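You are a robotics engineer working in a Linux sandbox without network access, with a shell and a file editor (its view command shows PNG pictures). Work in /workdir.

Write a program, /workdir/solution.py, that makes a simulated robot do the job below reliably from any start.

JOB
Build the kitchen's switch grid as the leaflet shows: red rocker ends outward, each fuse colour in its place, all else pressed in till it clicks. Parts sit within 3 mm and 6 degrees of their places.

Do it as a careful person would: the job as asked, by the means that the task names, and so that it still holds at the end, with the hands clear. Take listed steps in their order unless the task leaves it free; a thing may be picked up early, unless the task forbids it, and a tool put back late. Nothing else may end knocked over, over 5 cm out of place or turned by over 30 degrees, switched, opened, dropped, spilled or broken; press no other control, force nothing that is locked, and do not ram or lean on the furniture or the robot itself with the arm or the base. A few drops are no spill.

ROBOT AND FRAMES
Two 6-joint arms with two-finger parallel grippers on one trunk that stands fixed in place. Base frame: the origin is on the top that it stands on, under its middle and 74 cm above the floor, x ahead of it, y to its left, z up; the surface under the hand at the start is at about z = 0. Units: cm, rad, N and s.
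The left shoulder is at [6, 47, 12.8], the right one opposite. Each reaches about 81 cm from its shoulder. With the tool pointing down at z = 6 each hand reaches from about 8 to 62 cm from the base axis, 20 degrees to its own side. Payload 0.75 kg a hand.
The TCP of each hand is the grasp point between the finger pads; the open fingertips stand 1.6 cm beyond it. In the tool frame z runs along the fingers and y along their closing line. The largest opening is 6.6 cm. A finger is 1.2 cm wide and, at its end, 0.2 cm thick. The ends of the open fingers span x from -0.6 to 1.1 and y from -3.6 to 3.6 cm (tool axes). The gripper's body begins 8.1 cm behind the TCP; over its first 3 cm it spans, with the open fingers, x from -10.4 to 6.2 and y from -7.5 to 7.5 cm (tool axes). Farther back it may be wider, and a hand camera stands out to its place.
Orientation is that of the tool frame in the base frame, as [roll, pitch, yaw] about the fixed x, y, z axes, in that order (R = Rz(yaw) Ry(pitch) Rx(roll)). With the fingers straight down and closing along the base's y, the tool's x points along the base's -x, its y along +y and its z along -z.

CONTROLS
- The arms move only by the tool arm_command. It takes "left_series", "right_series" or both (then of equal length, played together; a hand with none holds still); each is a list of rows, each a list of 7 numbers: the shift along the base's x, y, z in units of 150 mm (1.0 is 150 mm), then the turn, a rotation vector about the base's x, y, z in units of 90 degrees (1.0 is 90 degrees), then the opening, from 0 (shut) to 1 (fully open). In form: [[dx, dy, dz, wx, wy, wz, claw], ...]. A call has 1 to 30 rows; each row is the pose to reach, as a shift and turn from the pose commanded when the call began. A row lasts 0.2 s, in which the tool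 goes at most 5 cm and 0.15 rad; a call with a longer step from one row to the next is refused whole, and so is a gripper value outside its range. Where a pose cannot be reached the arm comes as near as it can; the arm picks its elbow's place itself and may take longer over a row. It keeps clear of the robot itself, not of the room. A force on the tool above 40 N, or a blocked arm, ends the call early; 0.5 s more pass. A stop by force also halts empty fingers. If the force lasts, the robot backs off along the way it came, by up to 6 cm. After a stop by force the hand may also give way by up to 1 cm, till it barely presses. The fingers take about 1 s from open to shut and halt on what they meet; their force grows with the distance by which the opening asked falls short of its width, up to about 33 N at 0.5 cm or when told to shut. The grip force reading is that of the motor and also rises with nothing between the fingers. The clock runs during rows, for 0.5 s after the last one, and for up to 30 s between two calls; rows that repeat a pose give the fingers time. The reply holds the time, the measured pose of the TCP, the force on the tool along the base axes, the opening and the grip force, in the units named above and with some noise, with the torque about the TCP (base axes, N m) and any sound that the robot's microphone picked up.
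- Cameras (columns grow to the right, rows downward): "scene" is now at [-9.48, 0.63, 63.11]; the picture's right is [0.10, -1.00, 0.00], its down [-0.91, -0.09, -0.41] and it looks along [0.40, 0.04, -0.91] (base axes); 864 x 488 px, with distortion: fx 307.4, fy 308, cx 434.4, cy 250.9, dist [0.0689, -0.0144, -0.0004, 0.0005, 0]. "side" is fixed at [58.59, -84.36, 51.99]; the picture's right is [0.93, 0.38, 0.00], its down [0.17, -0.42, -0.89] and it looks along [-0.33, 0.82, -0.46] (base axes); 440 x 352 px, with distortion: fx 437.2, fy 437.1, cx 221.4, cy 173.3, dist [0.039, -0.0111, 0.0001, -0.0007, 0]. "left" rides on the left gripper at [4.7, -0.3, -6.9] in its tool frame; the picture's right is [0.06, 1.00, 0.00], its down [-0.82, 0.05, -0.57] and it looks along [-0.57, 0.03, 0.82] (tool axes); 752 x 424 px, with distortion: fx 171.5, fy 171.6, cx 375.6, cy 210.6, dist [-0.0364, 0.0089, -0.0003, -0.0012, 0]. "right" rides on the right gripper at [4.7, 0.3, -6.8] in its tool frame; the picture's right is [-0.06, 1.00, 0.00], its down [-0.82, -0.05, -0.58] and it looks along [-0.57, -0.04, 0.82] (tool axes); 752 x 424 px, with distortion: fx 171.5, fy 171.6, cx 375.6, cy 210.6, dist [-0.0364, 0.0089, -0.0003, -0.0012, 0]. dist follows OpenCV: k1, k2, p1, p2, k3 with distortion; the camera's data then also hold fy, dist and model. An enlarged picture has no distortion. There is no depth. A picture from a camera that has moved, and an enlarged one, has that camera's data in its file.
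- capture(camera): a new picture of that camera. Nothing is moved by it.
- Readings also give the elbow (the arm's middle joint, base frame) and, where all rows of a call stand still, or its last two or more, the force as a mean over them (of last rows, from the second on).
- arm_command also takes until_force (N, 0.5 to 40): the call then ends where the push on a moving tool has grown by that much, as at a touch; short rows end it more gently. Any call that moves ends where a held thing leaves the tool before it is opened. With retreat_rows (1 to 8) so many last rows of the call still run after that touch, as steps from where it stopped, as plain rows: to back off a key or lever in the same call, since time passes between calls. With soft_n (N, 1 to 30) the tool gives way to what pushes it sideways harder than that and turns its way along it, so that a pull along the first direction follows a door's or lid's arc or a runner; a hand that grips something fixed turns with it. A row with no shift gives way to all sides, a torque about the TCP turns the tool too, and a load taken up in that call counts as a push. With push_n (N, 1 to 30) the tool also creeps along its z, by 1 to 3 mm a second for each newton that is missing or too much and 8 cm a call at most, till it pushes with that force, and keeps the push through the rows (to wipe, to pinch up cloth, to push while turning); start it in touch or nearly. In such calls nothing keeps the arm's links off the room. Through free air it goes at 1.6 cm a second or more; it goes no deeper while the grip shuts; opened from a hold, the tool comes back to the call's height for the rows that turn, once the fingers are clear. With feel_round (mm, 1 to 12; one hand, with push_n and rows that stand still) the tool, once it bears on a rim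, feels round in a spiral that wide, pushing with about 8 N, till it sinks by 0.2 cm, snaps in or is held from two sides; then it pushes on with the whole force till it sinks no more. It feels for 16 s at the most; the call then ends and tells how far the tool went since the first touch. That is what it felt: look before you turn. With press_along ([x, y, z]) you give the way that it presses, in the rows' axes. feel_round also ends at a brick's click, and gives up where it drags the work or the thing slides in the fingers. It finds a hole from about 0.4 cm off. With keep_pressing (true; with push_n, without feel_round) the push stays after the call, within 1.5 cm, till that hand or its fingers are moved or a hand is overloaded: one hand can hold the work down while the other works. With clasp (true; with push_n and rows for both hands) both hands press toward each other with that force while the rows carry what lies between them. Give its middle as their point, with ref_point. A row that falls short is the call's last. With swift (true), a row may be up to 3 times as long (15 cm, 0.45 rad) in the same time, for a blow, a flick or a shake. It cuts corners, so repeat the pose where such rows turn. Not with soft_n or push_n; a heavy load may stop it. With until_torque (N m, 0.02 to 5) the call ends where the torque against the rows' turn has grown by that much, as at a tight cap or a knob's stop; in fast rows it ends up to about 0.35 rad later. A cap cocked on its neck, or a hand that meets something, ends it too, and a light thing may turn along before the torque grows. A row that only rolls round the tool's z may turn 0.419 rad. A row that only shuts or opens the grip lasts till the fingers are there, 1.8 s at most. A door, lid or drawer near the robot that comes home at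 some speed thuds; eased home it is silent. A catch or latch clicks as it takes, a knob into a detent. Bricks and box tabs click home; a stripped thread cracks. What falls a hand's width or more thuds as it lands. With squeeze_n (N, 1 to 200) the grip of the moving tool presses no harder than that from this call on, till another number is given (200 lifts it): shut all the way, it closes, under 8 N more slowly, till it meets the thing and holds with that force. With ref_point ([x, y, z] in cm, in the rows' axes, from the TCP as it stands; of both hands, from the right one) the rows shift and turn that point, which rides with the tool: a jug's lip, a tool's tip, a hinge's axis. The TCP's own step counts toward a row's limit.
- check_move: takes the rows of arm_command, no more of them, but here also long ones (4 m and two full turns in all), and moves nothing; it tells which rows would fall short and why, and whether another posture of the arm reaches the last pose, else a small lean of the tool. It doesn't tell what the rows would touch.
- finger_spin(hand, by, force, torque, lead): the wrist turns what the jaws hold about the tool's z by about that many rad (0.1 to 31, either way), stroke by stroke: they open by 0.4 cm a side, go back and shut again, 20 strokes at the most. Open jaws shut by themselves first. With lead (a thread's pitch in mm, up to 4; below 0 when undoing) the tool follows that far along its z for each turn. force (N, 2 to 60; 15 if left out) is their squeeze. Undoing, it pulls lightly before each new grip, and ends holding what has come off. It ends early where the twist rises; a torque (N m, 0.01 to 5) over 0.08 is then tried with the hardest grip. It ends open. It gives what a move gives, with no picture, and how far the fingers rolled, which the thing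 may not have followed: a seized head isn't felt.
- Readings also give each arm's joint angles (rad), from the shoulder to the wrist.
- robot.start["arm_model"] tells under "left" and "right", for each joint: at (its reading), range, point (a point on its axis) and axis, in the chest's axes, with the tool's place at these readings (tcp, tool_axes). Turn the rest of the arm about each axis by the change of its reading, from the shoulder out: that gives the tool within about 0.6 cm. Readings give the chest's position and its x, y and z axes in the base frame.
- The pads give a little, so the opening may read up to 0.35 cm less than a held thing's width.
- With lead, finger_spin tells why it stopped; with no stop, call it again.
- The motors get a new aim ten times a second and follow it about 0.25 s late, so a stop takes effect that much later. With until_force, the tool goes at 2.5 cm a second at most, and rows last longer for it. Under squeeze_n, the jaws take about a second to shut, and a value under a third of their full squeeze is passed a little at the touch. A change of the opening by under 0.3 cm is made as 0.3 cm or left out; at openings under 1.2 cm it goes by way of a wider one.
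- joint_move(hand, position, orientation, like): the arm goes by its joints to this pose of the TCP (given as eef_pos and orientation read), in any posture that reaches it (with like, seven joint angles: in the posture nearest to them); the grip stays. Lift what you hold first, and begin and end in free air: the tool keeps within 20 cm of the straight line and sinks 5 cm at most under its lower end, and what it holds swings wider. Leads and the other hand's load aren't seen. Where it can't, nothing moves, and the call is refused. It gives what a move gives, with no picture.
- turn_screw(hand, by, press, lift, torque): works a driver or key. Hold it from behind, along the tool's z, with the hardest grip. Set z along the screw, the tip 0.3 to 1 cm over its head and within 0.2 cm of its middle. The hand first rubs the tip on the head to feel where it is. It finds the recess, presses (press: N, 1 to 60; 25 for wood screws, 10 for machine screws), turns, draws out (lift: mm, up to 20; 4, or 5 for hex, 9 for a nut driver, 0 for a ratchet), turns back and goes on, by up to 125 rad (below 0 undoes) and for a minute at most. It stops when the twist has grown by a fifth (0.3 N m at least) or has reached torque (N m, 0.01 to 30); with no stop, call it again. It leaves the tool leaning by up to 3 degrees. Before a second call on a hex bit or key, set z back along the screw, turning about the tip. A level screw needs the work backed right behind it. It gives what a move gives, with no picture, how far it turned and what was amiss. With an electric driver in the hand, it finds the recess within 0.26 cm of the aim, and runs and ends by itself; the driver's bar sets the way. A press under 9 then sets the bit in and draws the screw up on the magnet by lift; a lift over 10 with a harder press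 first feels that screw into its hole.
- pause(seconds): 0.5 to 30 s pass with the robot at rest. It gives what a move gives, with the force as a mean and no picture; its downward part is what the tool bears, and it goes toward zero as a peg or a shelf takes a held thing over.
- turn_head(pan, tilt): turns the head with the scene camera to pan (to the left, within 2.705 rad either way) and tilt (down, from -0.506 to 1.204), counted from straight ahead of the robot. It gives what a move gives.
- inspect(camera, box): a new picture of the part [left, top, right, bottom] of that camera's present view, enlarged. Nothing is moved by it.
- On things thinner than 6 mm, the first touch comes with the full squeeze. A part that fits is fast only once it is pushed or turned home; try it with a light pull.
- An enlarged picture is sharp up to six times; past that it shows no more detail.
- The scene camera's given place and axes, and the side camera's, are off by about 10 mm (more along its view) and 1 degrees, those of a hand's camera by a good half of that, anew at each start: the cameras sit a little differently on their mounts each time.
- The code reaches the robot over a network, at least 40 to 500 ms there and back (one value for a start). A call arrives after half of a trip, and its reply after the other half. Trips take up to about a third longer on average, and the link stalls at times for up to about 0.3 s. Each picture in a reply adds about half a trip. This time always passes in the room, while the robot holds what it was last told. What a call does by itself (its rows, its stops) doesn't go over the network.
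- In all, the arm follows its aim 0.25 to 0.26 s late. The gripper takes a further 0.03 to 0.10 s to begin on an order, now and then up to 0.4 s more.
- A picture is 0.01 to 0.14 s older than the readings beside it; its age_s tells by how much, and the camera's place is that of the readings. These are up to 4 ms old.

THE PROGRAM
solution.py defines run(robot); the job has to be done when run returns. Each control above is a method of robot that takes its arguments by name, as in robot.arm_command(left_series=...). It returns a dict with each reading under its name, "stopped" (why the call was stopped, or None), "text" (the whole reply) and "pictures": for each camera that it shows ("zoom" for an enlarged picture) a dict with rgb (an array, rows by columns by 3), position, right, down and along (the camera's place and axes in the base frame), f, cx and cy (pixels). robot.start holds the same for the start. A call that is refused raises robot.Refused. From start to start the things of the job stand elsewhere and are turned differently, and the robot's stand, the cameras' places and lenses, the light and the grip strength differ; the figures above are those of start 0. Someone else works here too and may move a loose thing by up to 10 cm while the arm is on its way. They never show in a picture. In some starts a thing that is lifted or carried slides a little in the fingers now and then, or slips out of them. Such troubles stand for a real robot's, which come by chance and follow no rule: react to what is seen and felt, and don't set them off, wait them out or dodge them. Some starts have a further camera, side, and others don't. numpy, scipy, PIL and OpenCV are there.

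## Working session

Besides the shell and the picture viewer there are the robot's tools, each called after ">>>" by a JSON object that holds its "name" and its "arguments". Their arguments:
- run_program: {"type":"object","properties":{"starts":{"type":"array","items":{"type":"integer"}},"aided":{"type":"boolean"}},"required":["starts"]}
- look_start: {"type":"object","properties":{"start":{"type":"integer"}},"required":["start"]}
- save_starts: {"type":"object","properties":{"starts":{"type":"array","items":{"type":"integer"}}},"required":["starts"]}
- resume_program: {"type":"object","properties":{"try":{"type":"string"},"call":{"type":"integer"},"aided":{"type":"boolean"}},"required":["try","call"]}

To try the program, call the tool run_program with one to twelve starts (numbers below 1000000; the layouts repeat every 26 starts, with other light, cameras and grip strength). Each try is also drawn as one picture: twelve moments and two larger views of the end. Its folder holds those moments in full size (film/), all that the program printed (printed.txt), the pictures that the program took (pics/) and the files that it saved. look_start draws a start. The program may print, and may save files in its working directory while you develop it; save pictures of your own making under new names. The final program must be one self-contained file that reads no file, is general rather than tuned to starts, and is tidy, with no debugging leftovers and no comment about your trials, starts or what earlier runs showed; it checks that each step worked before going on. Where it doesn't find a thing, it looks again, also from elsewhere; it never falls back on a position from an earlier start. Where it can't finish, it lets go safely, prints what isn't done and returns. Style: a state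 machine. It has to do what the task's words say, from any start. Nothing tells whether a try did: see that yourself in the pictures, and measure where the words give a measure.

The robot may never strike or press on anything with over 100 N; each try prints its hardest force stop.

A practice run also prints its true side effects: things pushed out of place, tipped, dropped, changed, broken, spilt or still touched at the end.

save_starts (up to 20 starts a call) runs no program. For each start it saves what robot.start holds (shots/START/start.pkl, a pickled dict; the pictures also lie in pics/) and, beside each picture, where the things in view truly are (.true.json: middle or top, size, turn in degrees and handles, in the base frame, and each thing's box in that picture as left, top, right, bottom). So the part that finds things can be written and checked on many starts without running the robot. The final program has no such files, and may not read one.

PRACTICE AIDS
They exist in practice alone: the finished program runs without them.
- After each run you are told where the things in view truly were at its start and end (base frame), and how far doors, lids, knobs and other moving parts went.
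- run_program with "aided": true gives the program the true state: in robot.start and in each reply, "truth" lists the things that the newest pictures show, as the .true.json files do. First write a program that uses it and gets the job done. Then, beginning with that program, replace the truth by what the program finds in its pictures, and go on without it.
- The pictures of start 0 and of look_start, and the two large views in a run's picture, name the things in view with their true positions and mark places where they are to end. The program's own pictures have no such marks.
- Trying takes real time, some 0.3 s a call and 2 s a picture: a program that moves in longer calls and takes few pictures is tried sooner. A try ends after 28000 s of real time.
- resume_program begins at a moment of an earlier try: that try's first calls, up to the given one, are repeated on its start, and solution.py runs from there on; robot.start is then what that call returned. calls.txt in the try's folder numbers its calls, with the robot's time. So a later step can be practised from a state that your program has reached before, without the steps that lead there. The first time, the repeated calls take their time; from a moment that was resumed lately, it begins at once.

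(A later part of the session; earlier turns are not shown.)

```bash
cd /workdir; cat src/c_vision.py src/d_search.py
```

```text
# ---------------------------------------------------------------- pictures

# For each colour, as logarithms: red and blue against green, their spreads, darkest, lightest and usual brightness
# against the mat.
PALETTE = np.array([
    (-0.16, -0.18, 0.045, 0.05, -1.2, 0.3, 0.0),    # MAT
    (0.13, -0.25, 0.055, 0.075, -1.0, 0.45, 0.0),   # WOOD
    (0.0, -0.01, 0.035, 0.05, -0.15, 1.0, 0.45),    # WHITE
    (-0.02, 0.04, 0.045, 0.06, -0.85, 0.2, -0.1),   # GREY
    (0.0, 0.0, 0.035, 0.05, -0.5, 0.6, 0.25),       # SILVER
    (-0.01, 0.03, 0.05, 0.08, -2.0, -0.45, -0.7),   # SLATE
    (0.02, -0.03, 0.06, 0.085, -3.0, -0.65, -1.0),  # BLACK
    (1.15, -0.1, 0.3, 0.15, -2.0, -0.3, -0.8),      # RED
    (0.305, -0.31, 0.055, 0.115, -1.5, -0.2, -0.5), # BROWN
    (0.25, -0.85, 0.13, 0.3, -0.9, 0.4, 0.0),       # GOLD
    (0.05, -0.08, 0.15, 0.2, -3.0, -0.2, -1.0),     # HOLE
    (0.03, -0.03, 0.12, 0.12, -1.0, 0.7, 0.0),      # METAL
    (0.0, -0.02, 0.07, 0.1, -3.0, -0.3, -0.9),      # FINGER
    (0.0, 0.0, 9.0, 9.0, -9.0, 9.0, 0.0),           # UNKNOWN
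], np.float32)
NEUTRAL_OVER_MAT = np.array([0.165, 0.0, 0.19])


def colour_cast(rgb):
    """The factors that make white neutral, found from the green mat; None where too little of it shows."""
    logs = np.log(cv2.GaussianBlur(rgb, (0, 0), 1.5)[::2, ::2].reshape(-1, 3) + 4.0)
    tones = logs - logs[:, 1:2]
    mat = (tones[:, 0] + tones[:, 2] < -0.25) & (tones[:, 0] < 0.04) & (logs[:, 1] > 3.9) & (logs[:, 1] < 5.2)
    return np.exp(-np.median(tones[mat], 0) - NEUTRAL_OVER_MAT) if mat.mean() > 0.02 else None


def likeness(tones, colour):
    """How well tones (brightness, red, blue in the last axis) go with a colour or an array of colours: 0 to 1."""
    red, blue, red_spread, blue_spread, darkest, lightest, _ = np.moveaxis(PALETTE[colour], -1, 0)
    light = tones[..., 0]
    outside = np.maximum(np.maximum(darkest - light, light - lightest), 0) / np.float32(0.15)
    miss = ((tones[..., 1] - red) / red_spread) ** 2 + ((tones[..., 2] - blue) / blue_spread) ** 2 + outside ** 2
    return 1 / (1 + (miss / 4) ** 2)


class View:
    """An undistorted picture, its colours set against the mat's, and the pose of its camera."""

    def __init__(self, picture, T, cast):
        self.T, self.f, self.centre = T, picture['f'], np.array([picture['cx'], picture['cy']])
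        self.rgb = picture['rgb']
        self.size = np.array(self.rgb.shape[1::-1])
        smooth = cv2.GaussianBlur(self.rgb.astype(np.float32), (0, 0), 0.8)
        balanced = smooth * cast.astype(np.float32)
        burnt = np.clip((smooth.max(2, keepdims=True) - 235) / 15, 0, 1) * (smooth.min(2, keepdims=True) > 205)
        balanced += burnt * (balanced[..., 1:2] - balanced)
        sample = self.tones(balanced[::6, ::6] / 130).reshape(-1, 3) * (0, 1, 1)
        ground = np.maximum(likeness(sample, MAT), likeness(sample, WOOD)) > 0.7
        green = balanced[::6, ::6, 1].ravel()
        brightness = np.percentile(green[ground], 65) if ground.mean() > 0.05 else 130.0
        self.image = balanced / np.float32(np.clip(brightness, 70, 200))

    @staticmethod
    def tones(colours):
        logs = np.log(colours + np.float32(0.05))
        green = logs[..., 1]
        return np.stack([green - np.float32(0.05), logs[..., 0] - green, logs[..., 2] - green], -1)

    def pixels(self, points):
        seen = apply(inv(self.T), points)
        return self.f * seen[..., :2] / np.maximum(seen[..., 2:], 0.5) + self.centre

    def rays(self, pixels):
        flat = (np.asarray(pixels) - self.centre) / self.f
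        return unit(np.concatenate([flat, np.ones_like(flat[..., :1])], -1) @ self.T[:3, :3].T)

    def shows(self, pixels, margin=3):
        return ((pixels > margin) & (pixels < self.size - 1 - margin)).all(-1)

    def painted(self, placed):
        """For each pixel about the colour that some shapes give it, the mat's where they leave it free or are of wood."""
        canvas = np.full(self.image.shape[:2], MAT, np.uint8)
        solids = [(apply(T, solid.corners), solid.colour) for shape, T in placed for solid in shape.solids if solid.colour != WOOD]
        for corners, colour in sorted(solids, key=lambda entry: entry[0][:, 2].max()):
            cv2.fillConvexPoly(canvas, cv2.convexHull(self.pixels(corners).astype(np.int32)), colour)
        return canvas

    def colours(self, pixels):
        """The colours at a two-dimensional array of pixels."""
        return cv2.remap(self.image, pixels.astype(np.float32), None, cv2.INTER_LINEAR, borderMode=cv2.BORDER_REPLICATE)


def trace(placed, eye, rays):
    """What rays meet among (shape, pose) pairs: length, colour, face normal and the pair's index (-1 for none)."""
    length, colour = np.full(len(rays), np.inf), np.full(len(rays), UNKNOWN)
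    normal, index = np.tile(EZ, (len(rays), 1)), np.full(len(rays), -1)
    for k, (shape, T) in enumerate(placed):
        towards = apply(T, shape.middle) - eye
        near = np.flatnonzero(towards @ towards - np.maximum(rays @ towards, 0) ** 2 < shape.radius ** 2)
        if len(near):
            reach, face = shape.cast(apply(inv(T), eye), rays[near] @ T[:3, :3])
            first = reach < length[near]
            near, face = near[first], face[first]
            length[near], colour[near] = reach[first], shape.colours[shape.solid_of[face]]
            normal[near], index[near] = shape.normals[face] @ T[:3, :3].T, k
    return length, colour, normal, index


class Outline:
    """The edges of some shapes that a view should show, with the colours to be expected on both sides."""

    def __init__(self, view, placed, others=(), most=900):
        eye = view.T[:3, 3]
        rows = []
        for shape, T in placed:
            points, along, n1, n2 = shape.edges
            sight = apply(inv(T), eye) - points
            front1, front2 = (sight * n1).sum(1) > 0, (sight * n2).sum(1) > 0
            keep = (front1 != front2) | (front1 & ((n1 * n2).sum(1) < 0.85))
            rows.append(np.c_[apply(T, points[keep]), along[keep] @ T[:3, :3].T])
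        rows = np.vstack(rows)
        rows = rows[view.shows(view.pixels(rows[:, :3]), 5) & ((rows[:, :3] - eye) @ view.T[:3, 2] > 1)]
        if len(rows) > most:
            rows = rows[np.linspace(0, len(rows) - 1, most).astype(int)]
        points, along = rows[:, :3], rows[:, 3:]
        pixels, across = self.project(view, points, along)
        rays = view.rays(np.vstack([pixels - 1.8 * across, pixels, pixels + 1.8 * across]))
        length, colour, normal, _ = (np.array(np.split(a, 3)) for a in trace([*placed, *others], eye, rays))
        distance = np.linalg.norm(points - eye, axis=1)
        light = PALETTE[colour, 6] + 0.35 * (normal[..., 2] - 1)
        light += np.where((colour == UNKNOWN) & np.isin(colour[::-1], (GREY, BROWN, RED)), np.nan, 0)
        bent = (normal[0] * normal[2]).sum(1) < 0.85
        distinct = (colour[0] != colour[2]) | bent | (np.abs(np.minimum(length[0], 1e4) - np.minimum(length[2], 1e4)) > 0.5)
        keep = (length[1] > distance - 0.12) & (length.min(0) > distance - 1.0) & distinct & (colour[::2] != FINGER).any(0)
        self.points, self.along, self.sides = points[keep], along[keep], colour[::2, keep]
        self.step = np.nan_to_num(light[2] - light[0])[keep]

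    @staticmethod
    def project(view, points, along):
        pixels = view.pixels(points)
        tangent = unit(view.pixels(points + 0.01 * along) - pixels)
        return pixels, tangent[:, ::-1] * (-1, 1)

    def search(self, view, motion, reach):
        """For each edge point after the motion: the best pixel within reach across the edge, and its worth."""
        pixels, across = self.project(view, apply(motion, self.points), self.along @ motion[:3, :3].T)
        steps = np.arange(-reach - 2, reach + 3)
        line = pixels[:, None] + steps[:, None] * across[:, None]
        aside = across[:, None, ::-1] * (-1.2, 1.2)
        colours = (view.colours(line) + view.colours(line + aside) + view.colours(line - aside)) / 3
        tones = view.tones(colours)
        before, after = tones[:, :-4], tones[:, 4:]
        left, right = self.sides[0][:, None], self.sides[1][:, None]
        fitting = (0.12 + 0.88 * likeness(before, left)) * (0.12 + 0.88 * likeness(after, right))
        fitting *= 1 - 0.6 * np.where(left == UNKNOWN, likeness(before, right), (right == UNKNOWN) * likeness(after, left))
        fitting *= np.where((after[..., 0] - before[..., 0]) * self.step[:, None] * (np.abs(self.step[:, None]) > 0.2) < 0, 0.25, 1)
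        slope = np.linalg.norm(colours[:, 2:] - colours[:, :-2], axis=2)
        peak = (slope[:, 1:-1] >= slope[:, :-2]) & (slope[:, 1:-1] > slope[:, 2:])
        contrast = slope[:, 1:-1] / (colours[:, 2:-2, 1] + 0.3)
        worth = peak * fitting * contrast ** 2 / (contrast ** 2 + 0.06 ** 2)
        best = (worth * np.exp(-(steps[2:-2] / (1.3 * reach)) ** 2)).argmax(1)
        rows = np.arange(len(best))
        a, b, c = (slope[rows, best + k] for k in range(3))
        shift = steps[2:-2][best] + np.clip(0.5 * (a - c) / np.minimum(a - 2 * b + c, -1e-6), -1, 1)
        return pixels + shift[:, None] * across, across, worth[rows, best]


class Fit:
    """Shapes moved as one body till their edges lie on those of a view.

    T is the body's pose, information its weight as a nudge, and support the share of edges that were found.
    spread is what is known beforehand: six standard deviations or a 6 x 6 information matrix."""

    def __init__(self, view, placed, T, others=(), reaches=(10, 6, 3, 2), spread=(2, 2, 2, 0.3, 0.3, 0.3), most=900):
        prior = np.diag(1 / np.square(spread)) if np.ndim(spread) == 1 else spread
        self.T, self.information, self.support, self.count = T, np.zeros((6, 6)), 0.0, 0
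        eye, (right, down, ahead) = view.T[:3, 3], view.T[:3, :3].T
        for stage, reach in enumerate(reaches):
            if stage % 2 == 0:
                drawn = self.T
                outline = Outline(view, [(shape, drawn @ inv(T) @ own) for shape, own in placed], others, most)
                if len(outline.points) < 8:
                    self.support = 0.0
                    return
            found, across, worth = outline.search(view, self.T @ inv(drawn), reach)
            sideways = across @ np.array([right, down])
            planes = sideways - ((found - view.centre) / view.f * across).sum(1)[:, None] * ahead
            for tolerance in np.maximum(reach / np.array([1.2, 2.0, 3.0]), 0.7):
                points = apply(self.T @ inv(drawn), outline.points)
                gradient = planes * (view.f / np.maximum((points - eye) @ ahead, 0.5))[:, None]
                miss = -(gradient * (points - eye)).sum(1)
                J = np.c_[gradient, np.cross(points - self.T[:3, 3], gradient)]
                weight = worth / (1 + (miss / tolerance) ** 2) ** 2 / max(1.0, tolerance) ** 2 / 4
                self.information = J.T @ (J * weight[:, None])
                pull = J.T @ (weight * miss) + prior @ offset(T, self.T)
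                self.T = nudged(self.T, np.linalg.solve(self.information + prior, pull))
        self.count = len(worth)
        self.support = float((worth * np.exp(-0.5 * miss ** 2)).mean())


# ---------------------------------------------------------------- finding things in pictures

def square_grid(count, step):
    """Points (x, y) of a grid about the origin, as an array of rows and columns."""
    line = (np.arange(count) - (count - 1) / 2) * step
    return np.stack(np.meshgrid(line, line), -1)


def sight_axes(rays):
    """For each ray a rotation whose z runs along it."""
    side = unit(np.cross(rays, np.where(np.abs(rays[..., :1]) < 0.9, EX, EY)))
    return np.stack([side, np.cross(rays, side), rays], -1)


class Cover:
    """How a thing's colours agree with the pixels that it would cover, apart from what the others hide."""

    def __init__(self, view, thing, others=(), count=40):
        eye = view.T[:3, 3]
        step = 2 * thing.shape.radius / count
        points = thing.middle + square_grid(count, step).reshape(-1, 2) @ sight_axes(unit(thing.middle - eye))[:, :2].T
        pixels = view.pixels(points)
        (length, colour), (beyond, behind) = (trace(placed, eye, unit(points - eye))[:2] for placed in ([thing], others))
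        own = (length < beyond) & view.shows(pixels)
        self.colour, self.area = colour[own], own.sum() * step ** 2
        tones = view.tones(view.colours(pixels[None])[0, own])
        self.match = likeness(tones, self.colour)
        ground = np.maximum(likeness(tones, MAT), likeness(tones, WOOD))
        ground = np.maximum(ground, 0.7 * likeness(tones, behind[own]) * (behind[own] != UNKNOWN))
        self.gain = float((1.4 * self.match - 0.4 - 0.8 * ground).sum() * step ** 2)
        around = ~own & np.isin(behind, (WOOD, UNKNOWN)) & view.shows(pixels)
        tones = view.tones(view.colours(pixels[None])[0, around])
        self.spill = float(likeness(tones, thing.shape.colours[0]).sum() / (around.sum() + 50))

    def share(self, colour):
        return float(self.match[self.colour == colour].sum() / ((self.colour == colour).sum() + 1))


def find_level_thing(view, placed, height, yaws, middle, span):
    """Level poses within span of the middle where some shapes go best with the view's colours, the best first."""
    eye, step = view.T[:3, 3], 0.5
    top = height + placed[0][0].high[2]
    count = int(2 * placed[0][0].radius / step) + 12
    around = square_grid(count + int(2 * span / step), step)
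    pixels = view.pixels(np.dstack([around + middle, np.full(around.shape[:2], top)]))
    tones, shown = view.tones(view.colours(pixels)), view.shows(pixels)
    evidence = {colour: 2 * likeness(tones, colour) - 1 for colour in (SLATE, SILVER)}
    evidence[WOOD] = likeness(tones, WOOD) - likeness(tones, MAT)
    evidence[WHITE] = 2 * np.maximum(likeness(tones, WHITE), likeness(tones, GREY)) - 1
    rays = unit(np.c_[square_grid(count, step).reshape(-1, 2) + middle, np.full(count ** 2, top)] - eye)
    found = []
    for yaw in yaws:
        colours = trace([(shape, level(*middle, height, yaw) @ T) for shape, T in placed], eye, rays)[1].reshape(count, count)
        scores, area = 0, 0
        for colour in evidence.keys() & set(colours.ravel()):
            inside = (colours == colour).astype(np.float32)
            near = cv2.dilate(inside, np.ones((7, 7)))
            scores = scores + cv2.matchTemplate((evidence[colour] * shown).astype(np.float32), 2 * inside - near, cv2.TM_CCORR)
            area += near.sum()
        _, score, _, corner = cv2.minMaxLoc(scores)
        found.append((score / area, level(*(middle + np.array(corner) * step - span), height, yaw)))
    return [T for _, T in sorted(found, key=lambda entry: -entry[0])]


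class Templates:
    """Small pictures of a part from all sides, for a first guess at its pose."""

    SIDE = 22

    def __init__(self, shape, colours):
        self.shape, self.step = shape, (2 * shape.radius + 0.3) / self.SIDE
        count = 3 * self.SIDE
        grid = square_grid(count, self.step / 3).reshape(-1, 2)
        heights = 1 - (np.arange(180) + 0.5) / 90
        angles = np.arange(180) * np.pi * (3 - 5 ** 0.5)
        sights = np.c_[np.sqrt(1 - heights ** 2)[:, None] * np.c_[np.cos(angles), np.sin(angles)], heights]
        pictures, turns = [], []
        for axes in sight_axes(sights[sights[:, 0] > 0]):
            eye = shape.middle - 35 * axes[:, 2]
            colour = trace([(shape, np.eye(4))], eye, unit(35 * axes[:, 2] + grid @ axes[:, :2].T))[1].reshape(count, count)
            layers = np.dstack([colour == c for c in colours] + [colour != UNKNOWN]).astype(np.float32)
            for angle in np.arange(0, 360, 15):
                spin = cv2.getRotationMatrix2D(((count - 1) / 2, (count - 1) / 2), float(-angle), 1)
                pictures.append(cv2.resize(cv2.warpAffine(layers, spin, (count, count)), (self.SIDE, self.SIDE),
                                           interpolation=cv2.INTER_AREA).ravel())
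                turns.append(rot(EZ * np.radians(angle)) @ axes.T)
        self.pictures, self.turns = np.array(pictures), np.array(turns)

    def guesses(self, view, layers, points, ups, most, each):
        """For the best few of the points: the likeliest poses of a part whose middle lies there, first
        in any turn and then in the stances that have one of the ups upward."""
        axes = sight_axes(unit(points - view.T[:3, 3]))
        grid = square_grid(self.SIDE, self.step).reshape(-1, 2)
        pixels = view.pixels(points[:, None] + grid @ axes[:, :, :2].transpose(0, 2, 1)).astype(np.float32)
        patches = cv2.remap(layers, pixels, None, cv2.INTER_LINEAR).reshape(len(points), -1)
        scores = patches @ self.pictures.T * self.step ** 2
        groups = []
        while len(groups) < most and scores.max() > 0.05 * self.shape.radius ** 2:
            apart = np.linalg.norm(points - points[scores.max(1).argmax()], axis=1)
            near = np.flatnonzero(apart < 0.3 * self.shape.radius)
            best, where = scores[near].max(0), near[scores[near].argmax(0)]
            turns = axes[where] @ self.turns
            found = poses(points[where] - turns @ self.shape.middle, turns)
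            standing = [k for up in ups for k in self.unlike(np.where(turns[:, 2] @ up > 0.96, best, -np.inf), 2)
                        if best[k] > best.max() - 0.25 * self.shape.radius ** 2]
            groups.append((found[self.unlike(best, each)], found[standing]))
            scores[apart < 0.8 * self.shape.radius] = -np.inf
        return groups

    def unlike(self, scores, count):
        """The numbers of the best pictures that differ clearly in their turn."""
        scores, numbers = scores.copy(), []
        while len(numbers) < count and scores.max() > -np.inf:
            numbers.append(scores.argmax())
            for alike in (self.turns[numbers[-1]], self.turns[numbers[-1]] * (-1, -1, 1)):
                scores[(self.turns * alike).sum((1, 2)) > 1 + 2 * np.cos(0.5)] = -np.inf
        return numbers


FAMILIES = {'module': ('holder', (WHITE, GREY)), 'grommet': ('grommet', (BLACK,)),
            **{kind: (kind, (colour, METAL)) for kind, colour in FUSES.items()}}


def stances(x_lean, y_lean):
    """What is upward in a part's frame as it stands on its foot, its head or one of its sides."""
    sides = [rot(axis * way * np.radians(angle)) @ EZ for axis, angle in ((EY, x_lean), (EX, y_lean)) for way in (-1, 1)]
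    return np.array([EZ, -EZ, *sides])


UPS = {'module': stances(86, 88), 'grommet': stances(90, 62), **dict.fromkeys(FUSES, stances(86, 86))}
FREE, ON_TABLE = (1, 1, 1, 0.3, 0.3, 0.3), (0.8, 0.8, 0.02, 0.006, 0.006, 0.3)
KINS = (('grommet',), ('frame',), ('switch', 'holder'), tuple(FUSES), ('plate',))


def kin_of(kind):
    """The kinds that can be taken for this one."""
    return next(kinds for kinds in KINS if kind in kinds)


def family_of(kind):
    return 'module' if kind in ('switch', 'holder') else kind


@functools.lru_cache(maxsize=None)
def templates(family):
    kind, colours = FAMILIES['red fuse' if family in FUSES else family]
    return templates('red fuse') if family in FUSES and family != 'red fuse' else Templates(SHAPES[kind], colours)


class Sighting(Thing):
    """A small part fitted to a view, with a score for how much of the picture it explains."""

    def __init__(self, view, kind, T, others, reach=0.5, spread=FREE):
        shape = SHAPES[kind]
        scale = view.f / np.linalg.norm(apply(T, shape.middle) - view.T[:3, 3])
        first = int(np.clip(reach * scale, 3, 22))
        self.fit = Fit(view, [(shape, T)], T, others, (first, (first + 2) // 2, (first + 8) // 4, 2), spread, 260)
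        super().__init__(kind, self.fit.T)
        self.cover, self.spread, self.eye = Cover(view, self, others), spread, view.T[:3, 3]
        self.score = self.cover.gain + self.cover.area * (0.8 * self.fit.support + 0.1 * (spread is ON_TABLE) * (1 + (kind in FUSES)))
        self.quality = self.score / max(self.cover.area, 0.6 * shape.radius ** 2)
        self.plausible = self.quality > 0.55 and self.fit.support > 0.2 and self.cover.spill < 0.1 + 0.7 * self.fit.support * self.quality


def rested(thing, eye, relief):
    """The thing's pose, slid along the line of sight till it touches what is under it."""
    sight = unit(thing.middle - eye)
    shifts = np.arange(-5, 5, 0.025)[:, None] * sight
    points = apply(thing.T, thing.shape.corners) + shifts[:, None]
    free = np.flatnonzero((points[..., 2] >= relief.at(points, -0.4)).all(1))
    return shifted(thing.T, shifts[free[-1] if len(free) else 0])


def toppled(kind, T):
    """The turn of a part in the stance nearest to a pose."""
    ups = UPS[family_of(kind)]
    up = T[:3, :3] @ ups[(ups @ T[2, :3]).argmax()]
    return rot(unit(np.cross(up, EZ)) * np.arccos(min(up[2], 1))) @ T[:3, :3]


def standing(view, kind, T, others, relief):
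    """The sighting of a part in the stance nearest to a pose, as a list that is empty if it cannot stand there."""
    shape, R = SHAPES[kind], toppled(kind, T)
    T = pose(apply(T, shape.middle) - R @ shape.middle, R)
    for reach in (0.5, 0.25):
        T = rested(Thing(kind, T), view.T[:3, 3], relief)
        sighting = Sighting(view, kind, T, others, reach, ON_TABLE)
        T = sighting.T
        if abs(rested(sighting, view.T[:3, 3], relief)[2, 3] - T[2, 3]) < 0.15:
            borne = relief.at(sighting.middle, 0.4) > apply(T, shape.corners)[:, 2].min() - 0.15
            return [sighting] if borne else []
    return []


def best_sighting(view, kind, free, stood, others, relief):
    """The best fit from some guesses at a part's pose: in any turn, and in its stances."""
    best = max((Sighting(view, kind, T, others) for T in free), key=lambda s: s.score)
    if kind != 'grommet' and best.quality > 0.25:
        best = max([best, *(s for T in [best.T, *stood] for s in standing(view, kind, T, others, relief))], key=lambda s: s.score)
    if kind != 'grommet' and best.quality > 0.5 and best.spread is FREE:
        about_middle = [pose(best.shape.middle) @ turn(axis, angle) @ pose(-best.shape.middle)
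                        for axis, angle in ((EZ, -1), (EZ, -0.5), (EZ, 0.5), (EZ, 1), (EX, -0.3), (EX, 0.3), (EY, -0.3), (EY, 0.3))]
        best = max([best, *(Sighting(view, kind, best.T @ T, others) for T in about_middle)], key=lambda s: s.score)
    if family_of(kind) == 'module' and best.quality > 0.5:
        best = variants(view, best, others)[0]
    return best


def variants(view, sighting, others):
    """The part as each of its kin, and as a switch either way round, the likeliest first."""
    found = [Sighting(view, kind, sighting.T @ T, others, 0.25, sighting.spread) for kind in kin_of(sighting.kind)
             for T in [np.eye(4), HALF_TURN][:1 + (kind == 'switch')]]
    for variant in found:
        if variant.kind not in FUSES:
            variant.score += 2 * variant.cover.share(RED) + variant.cover.share(HOLE)
    return sorted(found, key=lambda s: -s.score)


def identified(view, sighting, others, known):
    """The sighting as the kind that the view clearly shows, or else as the thing that it was known for."""
    found = variants(view, sighting, others)
    close = [s for s in found if s.score > found[0].score - 0.5]
    best = max(close, key=lambda s: (s.kind == known.kind, s.T[:3, 1] @ known.T[:3, 1]))
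    best.sure = len(close) == 1 or (known.sure and best.kind == known.kind)
    print('    variants', [(s.kind, round(float(s.score), 2)) for s in found])  # dev
    return best


def find_parts(view, families, points, others, relief, most=6, each=5, thorough=False):
    """Sightings of small parts whose middles lie at about some of the points; if thorough, also in front of the others."""
    eye = view.T[:3, 3]
    scale = view.f / np.median(np.linalg.norm(points - eye, axis=1))
    pixels = view.pixels(points)
    points, pixels = points[view.shows(pixels)], pixels[view.shows(pixels)].astype(int)
    if not len(points):
        return []
    tones = view.tones(view.image)
    ground = np.maximum(likeness(tones, MAT), likeness(tones, WOOD))
    expected = view.painted(others)
    explained = (expected != MAT) * (likeness(tones, expected) if thorough else np.float32(1))
    free = 1 - cv2.dilate(explained, None)
    sightings = []
    for family in families:
        kind, colours = FAMILIES[family]
        layers = np.dstack([1.4 * likeness(tones, colour) for colour in colours] + [-0.4 - 0.8 * ground]) * free[..., None]
        width = int(scale * (2.2 if family == 'module' else 1.3))
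        filled = layers[..., :-1].max(2) if family == 'module' else layers[..., 0]
        likely = cv2.blur(filled * (1 - ground), (width, width)) - 1.2 * cv2.blur(filled * (1 - ground), (5 * width, 5 * width))
        likely = likely[pixels[:, 1], pixels[:, 0]]
        chosen = np.argsort(-likely)[:min(700, (likely > (0.45 if family == 'module' else 0.3)).sum())]
        if not len(chosen):
            continue
        layers = cv2.GaussianBlur(layers, (0, 0), 0.35 * scale * templates(family).step)
        for loose, stood in templates(family).guesses(view, layers, points[chosen], UPS[family], most, each):
            sightings.append(best_sighting(view, kind, loose, stood, others, relief))
    return sightings
```

```bash
cd /workdir; cat src/e_chain.py src/f_arm.py
```

```text
# ---------------------------------------------------------------- kinematics

def spin(axis, angles):
    """Rotations about the x, y or z axis (0, 1, 2) for an array of angles."""
    R = np.zeros(np.shape(angles) + (3, 3))
    a, b = (axis + 1) % 3, (axis + 2) % 3
    R[..., axis, axis] = 1
    R[..., a, a] = R[..., b, b] = np.cos(angles)
    R[..., b, a] = np.sin(angles)
    R[..., a, b] = -R[..., b, a]
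    return R


def poses(positions, R):
    T = np.zeros(np.broadcast_shapes(np.shape(positions)[:-1], R.shape[:-2]) + (4, 4))
    T[..., :3, :3], T[..., :3, 3], T[..., 3, 3] = R, positions, 1
    return T


class Chain:
    """One arm's six joints: waist, shoulder, elbow, forearm roll, wrist and tool roll."""

    AXES = (2, 1, 1, 0, 1, 0)
    TOOL = np.array([-EZ, EY, EX]).T

    def __init__(self, model, chest):
        real = [k for k, axis in enumerate(model['axis']) if np.any(axis)]
        at, limits, points, axes = (np.array(model[key])[real] for key in ('at', 'range', 'point', 'axis'))
        self.shoulder = points[1] + chest
        self.upper, self.fore, self.hand = np.linalg.norm(np.diff([*points[[1, 2, 4]], model['tcp']], axis=0), axis=1)
        q = self.angles(pose(model['tcp'] + chest, np.array(model['tool_axes']).T))
        signs = np.sign((self.joints(q)[0] * axes).sum(1))
        self.limits = np.sort(q[:, None] + signs[:, None] * (limits - at[:, None]), axis=1)

    def joints(self, q):
        """Each joint's axis and a point on it, and the tool's pose."""
        R, point, axes, points = np.eye(3), self.shoulder, [], []
        for angle, axis, length in zip(q, self.AXES, (0, self.upper, self.fore, 0, self.hand, 0)):
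            R = R @ spin(axis, angle)
            axes.append(R[:, axis])
            points.append(point)
            point = point + length * R[:, 0]
        return np.array(axes), np.array(points), pose(point, R @ self.TOOL)

    def tool(self, q):
        return self.joints(q)[2]

    def jacobian(self, q, point):
        """How each joint nudges a frame that rides with the tool at this point."""
        axes, points, _ = self.joints(q)
        return np.vstack([np.cross(axes, point - points).T, axes.T])

    def levers(self, q):
        """How far each joint lifts the hand's weight, in units of 30 cm per rad."""
        return self.jacobian(q, apply(self.tool(q), (-2, 0, -12)))[2] / 30

    def angles(self, T):
        """The joint angles for tool poses; the elbow is straight where they are out of reach."""
        x, y, z = np.moveaxis(T[..., :3, 3] - self.hand * T[..., :3, 2] - self.shoulder, -1, 0)
        waist, far = np.arctan2(y, x), np.sqrt(x * x + y * y + z * z)
        elbow = np.arccos(np.clip((far ** 2 - self.upper ** 2 - self.fore ** 2) / (2 * self.upper * self.fore), -1, 1))
        shoulder = -np.arctan2(z, np.hypot(x, y)) - np.arctan2(self.fore * np.sin(elbow), self.upper + self.fore * np.cos(elbow))
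        M = spin(1, -shoulder - elbow) @ spin(2, -waist) @ T[..., :3, :3] @ self.TOOL.T
        return np.stack([waist, shoulder, elbow, np.arctan2(M[..., 1, 0], -M[..., 2, 0]),
                         np.arccos(np.clip(M[..., 0, 0], -1, 1)), np.arctan2(M[..., 0, 1], M[..., 0, 2])], -1)


# ---------------------------------------------------------------- one arm with its camera

class Trouble(Exception):
    """A step did not work out."""


def camera_pose(picture):
    axes = np.array([picture['right'], picture['down'], picture['along']]).T
    return pose(picture['position'], Rotation.from_matrix(axes).as_matrix())


def enlarge(robot, camera, whole, direction, f):
    """An enlarged picture of about this focal length, centred on a direction in the camera's axes."""
    size = np.array(whole['rgb'].shape[1::-1])
    half = size / 2 * min(whole['f'] / f, 1)
    middle = np.clip(whole['f'] * direction[:2] / max(direction[2], 0.1) + (whole['cx'], whole['cy']), half, size - half)
    return robot.inspect(camera=camera, box=[int(v) for v in (*(middle - half), *(middle + half))])['pictures']['zoom']


class Calibration:
    """A Kalman filter from joint readings to the true pose of the finger tips.

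    It holds the joints' offsets, their yield under the hand's weight, their play, and nudges of base and tip."""

    TIP = pose((0.35, 0, 1.6))
    SPREAD = np.array([[0.02, 0.015, 0.015, 0.04, 0.04, 0.04], [1e-4, 0.006, 0.006, 0.012, 0.012, 1e-4],
                       [0.002, 0.002, 0.002, 0.004, 0.004, 0.004], [1.5, 1.5, 0.2, 0.003, 0.003, 0.003],
                       [0.25, 0.1, 0.15, 0.012, 0.012, 0.012]])
    NOISE = np.array([0.02, 0.02, 0.02, 0.0015, 0.0015, 0.0015])

    def __init__(self, chain):
        self.chain = chain
        self.values = np.zeros((5, 6))
        self.covariance = np.diag(self.SPREAD.ravel() ** 2)

    def offsets(self, q):
        return self.values[0] + self.values[1] * self.chain.levers(q) + self.values[2]

    def tip(self, q):
        return nudged(np.eye(4), self.values[3]) @ self.chain.tool(q + self.offsets(q)) @ nudged(self.TIP, self.values[4])

    def rough_angles(self, tips):
        tools = inv(nudged(np.eye(4), self.values[3])) @ tips @ inv(nudged(self.TIP, self.values[4]))
        return self.chain.angles(tools) - self.values[0]

    def angles(self, tip):
        q = self.rough_angles(tip)
        return q + self.values[0] - self.offsets(q)

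    def travelled(self, angle):
        """What was learnt about the play fades as the joints turn."""
        kept = np.ones((5, 6))
        kept[2] = np.exp(-0.05 - angle / 0.6)
        self.values *= kept
        kept = kept.ravel()
        self.covariance = self.covariance * np.outer(kept, kept) + np.diag((1 - kept ** 2) * self.SPREAD.ravel() ** 2)
        self.covariance[[18, 19], [18, 19]] += angle * 0.015 ** 2

    def slopes(self, q, point):
        tip = self.tip(q)
        J = self.chain.jacobian(q + self.offsets(q), point - self.values[3, :3])
        base, hand = (np.block([[R, np.cross(R.T, point - origin).T], [np.zeros((3, 3)), R]])
                      for R, origin in ((np.eye(3), self.values[3, :3]), (tip[:3, :3], tip[:3, 3])))
        return np.hstack([J, J * self.chain.levers(q), J, base, hand])

    def doubt(self, q, point):
        H = self.slopes(q, point)
        return H @ self.covariance @ H.T

    def learn(self, q, mount, seen, information):
        """Takes in where a picture shows the camera to be."""
        information = information - information @ np.linalg.solve(information + np.diag(self.NOISE ** -2), information)
        start = self.values.copy()
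        for _ in range(2):
            H = self.slopes(q, seen[:3, 3])
            gain = self.covariance @ H.T @ np.linalg.solve(information @ H @ self.covariance @ H.T + np.eye(6), information)
            miss = offset(seen, self.tip(q) @ mount) + H @ (self.values - start).ravel()
            self.values = start + (gain @ miss).reshape(5, 6)
        self.covariance = self.covariance - gain @ H @ self.covariance
        self.covariance = (self.covariance + self.covariance.T) / 2


class Arm:
    """Moves the finger tips to poses in the world, allowing for the sag, friction and softness of the joints."""

    SAG = np.array([0, -0.007, -0.002, 0, -0.002, 0])
    SAG_BY_LEVER = np.array([0, 0.007, 0.0045, 0.016, 0.026, 0])
    FRICTION = np.array([0.005, 0.0088, 0.0078, 0.0026, 0.002, 0.0045])
    STIFFNESS = np.array([6500, 18500, 19000, 5000, 4500, 900])    # N cm per rad
    FULL_OPENING = 6.68
    FAST, CALM, SLOW = (8.0, 0.28), (3.0, 0.09), (0.8, 0.04)       # cm and rad a row

    def __init__(self, robot, hand):
        self.robot, self.hand, self.side = robot, hand, 1 if hand == 'left' else -1
        self.chain = Chain(robot.start['arm_model'][hand], np.array(robot.start['chest position']))
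        self.calibration = Calibration(self.chain)
        self.read(robot.start)
        self.whole = robot.start['pictures'][hand]
        self.lens = inv(self.chain.tool(self.q)) @ camera_pose(self.whole)
        self.mount = inv(Calibration.TIP) @ self.lens
        self.cast = colour_cast(self.whole['rgb'])
        self.claw, self.held, self.clicked = 1.0, None, False
        self.forget_aim()

    @property
    def tip(self):
        return self.calibration.tip(self.q)

    def read(self, reply):
        R = Rotation.from_euler('xyz', reply[self.hand + '_orientation']).as_matrix()
        self.q = self.chain.angles(pose(reply[self.hand + '_eef_pos'], R))
        self.width, self.force = reply[self.hand + '_grip_width'], np.array(reply[self.hand + '_ft_force'])

    def sag(self, q):
        return self.SAG + self.SAG_BY_LEVER * self.chain.levers(q)

    def yielding(self, q, force):
        return self.chain.jacobian(q, apply(self.chain.tool(q), Calibration.TIP[:3, 3]))[:3].T @ force / self.STIFFNESS

    def forget_aim(self):
        """The commanded pose is not reported, so it is estimated: here anew, and after each free move better."""
        self.aim = self.q + self.sag(self.q) + self.yielding(self.q, -self.force)
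        self.aim_variance = np.full(6, 0.02 ** 2)

    def observe_aim(self, before):
        step = self.q - before
        lag = self.aim - self.q - self.sag(self.q)
        moved = np.abs(step) > 0.004
        miss = lag - np.where(moved, self.FRICTION * np.sign(step), np.clip(lag, -1.2 * self.FRICTION, 1.2 * self.FRICTION))
        self.aim_variance += (0.002 * min(np.abs(step).max(), 1.5)) ** 2 + 1e-7
        gain = np.where(moved | (miss != 0), self.aim_variance / (self.aim_variance + 0.003 ** 2), 0)
        self.aim = self.aim - gain * miss
        self.aim_variance *= 1 - gain

    def can_reach(self, tips, margin=0.0):
        """Which tip poses keep the joints off their limits, the elbow bent, the wrist out of line and the arm off the mast."""
        q = self.calibration.rough_angles(tips)
        inside = (q > self.chain.limits[:, 0] + 0.08 + margin) & (q < self.chain.limits[:, 1] - 0.08 - margin)
        wrist, mast = (point - self.chain.shoulder[:2] for point in (backed(tips, self.chain.hand + 1.6)[..., :2, 3], MAST.middle[:2]))
        nearest = wrist * np.clip(wrist @ mast / (wrist * wrist).sum(-1), 0, 1)[..., None]
        clear = np.linalg.norm(nearest - mast, axis=-1) > 12 + 20 * margin
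        return inside.all(-1) & (q[..., 2] > 0.25 + 2 * margin) & (q[..., 4] > 0.35 + margin) & (np.abs(q[..., 5]) < 2.9 - margin) & clear

    def stretch(self, a, b, pace):
        """Tool poses, one a row, from one set of joint angles to another; on a short way the tool keeps to a straight line."""
        start, end = self.chain.tool(a), self.chain.tool(b)
        distance, angle = gap(start, end)
        for count in itertools.count(max(1, int(distance / pace[0]), int(np.abs(b - a).max() / 0.3))):
            shares = np.arange(count + 1) / count
            shares = shares * shares * (3 - 2 * shares) if pace == self.FAST else shares
            if distance < 22 and angle < (0.1 if pace == self.FAST else 0.5):
                way = [nudged(start, share * offset(end, start)) for share in shares]
            else:
                way = [self.chain.tool(a + share * (b - a)) for share in shares]
            if (np.array([gap(u, v) for u, v in zip(way, way[1:])]) < 1.45 * np.array(pace)).all():
                return way[1:]

    def move(self, *steps, pace=CALM, force=None, touching=False, hold=0):
        """Goes through steps, each a pose of the tips or an opening in cm; force is the push meant at the poses."""
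        rows, aim, q, before = [], self.aim, self.q, self.q
        for step in steps:
            if np.ndim(step):
                goal = self.calibration.angles(step)
                target = goal + self.sag(goal) + self.FRICTION * np.tanh((goal - q) / 0.003)
                target += 0 if force is None else self.yielding(goal, force)
                target = np.where((np.abs(goal - q) < 0.0015) & (np.abs(target - aim) < self.FRICTION), aim, target)
                rows += [(T, self.claw) for T in self.stretch(aim, target, pace)]
                aim, q = target, goal
            else:
                self.claw = min(step / self.FULL_OPENING, 1.0)
                rows.append((self.chain.tool(aim), self.claw))
        rows += rows[-1:] * (hold + (pace == self.FAST))
        try:
            self.play(rows, pace == self.FAST)
        finally:
            self.calibration.travelled(np.abs(self.q - before).max())
        if force is None and not touching:
            self.observe_aim(before)

    def correct(self, goal):
        """Goes to a pose again after friction has left the tips off it."""
        self.aim_variance += 0.004 ** 2
        self.move(goal)

    def settle(self, goal, tolerance):
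        self.move(goal)
        for _ in range(2):
            if gap(self.tip, goal)[0] > tolerance:
                self.correct(goal)

    def command(self, series, **options):
        reply = self.robot.arm_command(**{self.hand + '_series': series}, **options)
        self.read(reply)
        self.clicked |= any(sound in str(reply.get('heard')) for sound in ('snap', 'click'))
        if options.get('feel_round') or any(word in reply['text'] for word in ('heard', 'short', 'stopped')): print('   TEXT', ' | '.join(l for l in reply['text'].split('\n') if not l.startswith(('left', 'right', 'chest', 'head', 'time')))[:300])  # dev
        return reply['stopped']

    def play(self, rows, swift):
        while rows:
            start = self.chain.tool(self.aim)
            steps = [offset(T, start) for T, _ in rows[:30]]
            count = next((k for k, step in enumerate(steps) if np.linalg.norm(step[3:]) > 3.05), len(steps))
            count = next((k for k in range(1, count) if np.linalg.norm(steps[k][3:] - steps[k - 1][3:]) > 1), count)
            stopped = self.command([[*(step[:3] / 15).tolist(), *(step[3:] / (np.pi / 2)).tolist(), float(claw)]
                                    for step, (_, claw) in zip(steps[:count], rows)], swift=swift)
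            self.aim, rows = self.chain.angles(rows[count - 1][0]), rows[count:]
            if stopped:
                self.forget_aim()
                raise Trouble(f'the {self.hand} arm was stopped: {stopped}')

    def feel_round(self, reach_mm, push):
        """Rubs what is held round on a rim till it sinks in."""
        self.command([[0, 0, 0, 0, 0, 0, float(self.claw)]] * 2, feel_round=reach_mm, push_n=push, press_along=[0, 0, -1])
        self.forget_aim()

    def look(self, point=(0, 0, 3), zoom=2.0):
        """A view from the hand's camera, centred on a point in the tip frame."""
        picture = enlarge(self.robot, self.hand, self.whole, apply(inv(self.mount), point), zoom * self.whole['f'])
        self.q = self.chain.angles(camera_pose(picture) @ inv(self.lens))
        if self.cast is None:
            self.cast = colour_cast(picture['rgb'])
        view = View(picture, self.tip @ self.mount, np.ones(3) if self.cast is None else self.cast)
        view.q = self.q
        return view

    def in_view(self):
        """The fingers and what they hold, as (shape, pose) pairs."""
        held = [] if self.held is None else [(self.held.shape, self.tip @ self.held.T)]
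        return [(fingers_shape(round(self.width, 2)), self.tip), *held]

    def find_fingers(self, views):
        """Measures how the camera sits on the hand, from the outline of the open fingers near their ends."""
        shape, spread = Shape(fingers_shape(round(self.width, 2)).solids, 0.06), (3, 3, 3, 0.01, 0.01, 0.012)
        shape.edges = [column[shape.edges[0][:, 2] > -3.6] for column in shape.edges]
        shifts = itertools.product(np.linspace(-1.6, 1.6, 4), np.linspace(-1.8, 1.8, 5), np.linspace(-2, 2, 5))
        starts, found = [pose(shift) for shift in shifts], []
        for view in views:
            view.T = self.mount
        for view in views:
            T = max((Fit(view, [(shape, T)], T, (), (20, 12, 6, 3), spread, 200) for T in starts), key=lambda fit: fit.support).T
            found.append([Fit(other, [(shape, T)], T, (), (3, 2, 2), spread) for other in views])
            if np.mean([fit.support for fit in found[-1]]) > 0.55:
                break
        fits = max(found, key=lambda fits: sum(fit.support for fit in fits))
        step = np.median([offset(fit.T, np.eye(4)) for fit in fits], axis=0)
        print('fingers', self.hand, step.round(3), [round(float(np.mean([f.support for f in fs])), 2) for fs in found], np.ptp([f.T[:3, 3] for f in fits], axis=0).round(2))  # dev
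        if np.mean([fit.support for fit in fits]) < 0.35:
            raise Trouble(f'the {self.hand} camera does not show its fingers')
        self.mount = inv(nudged(np.eye(4), step)) @ self.mount
```

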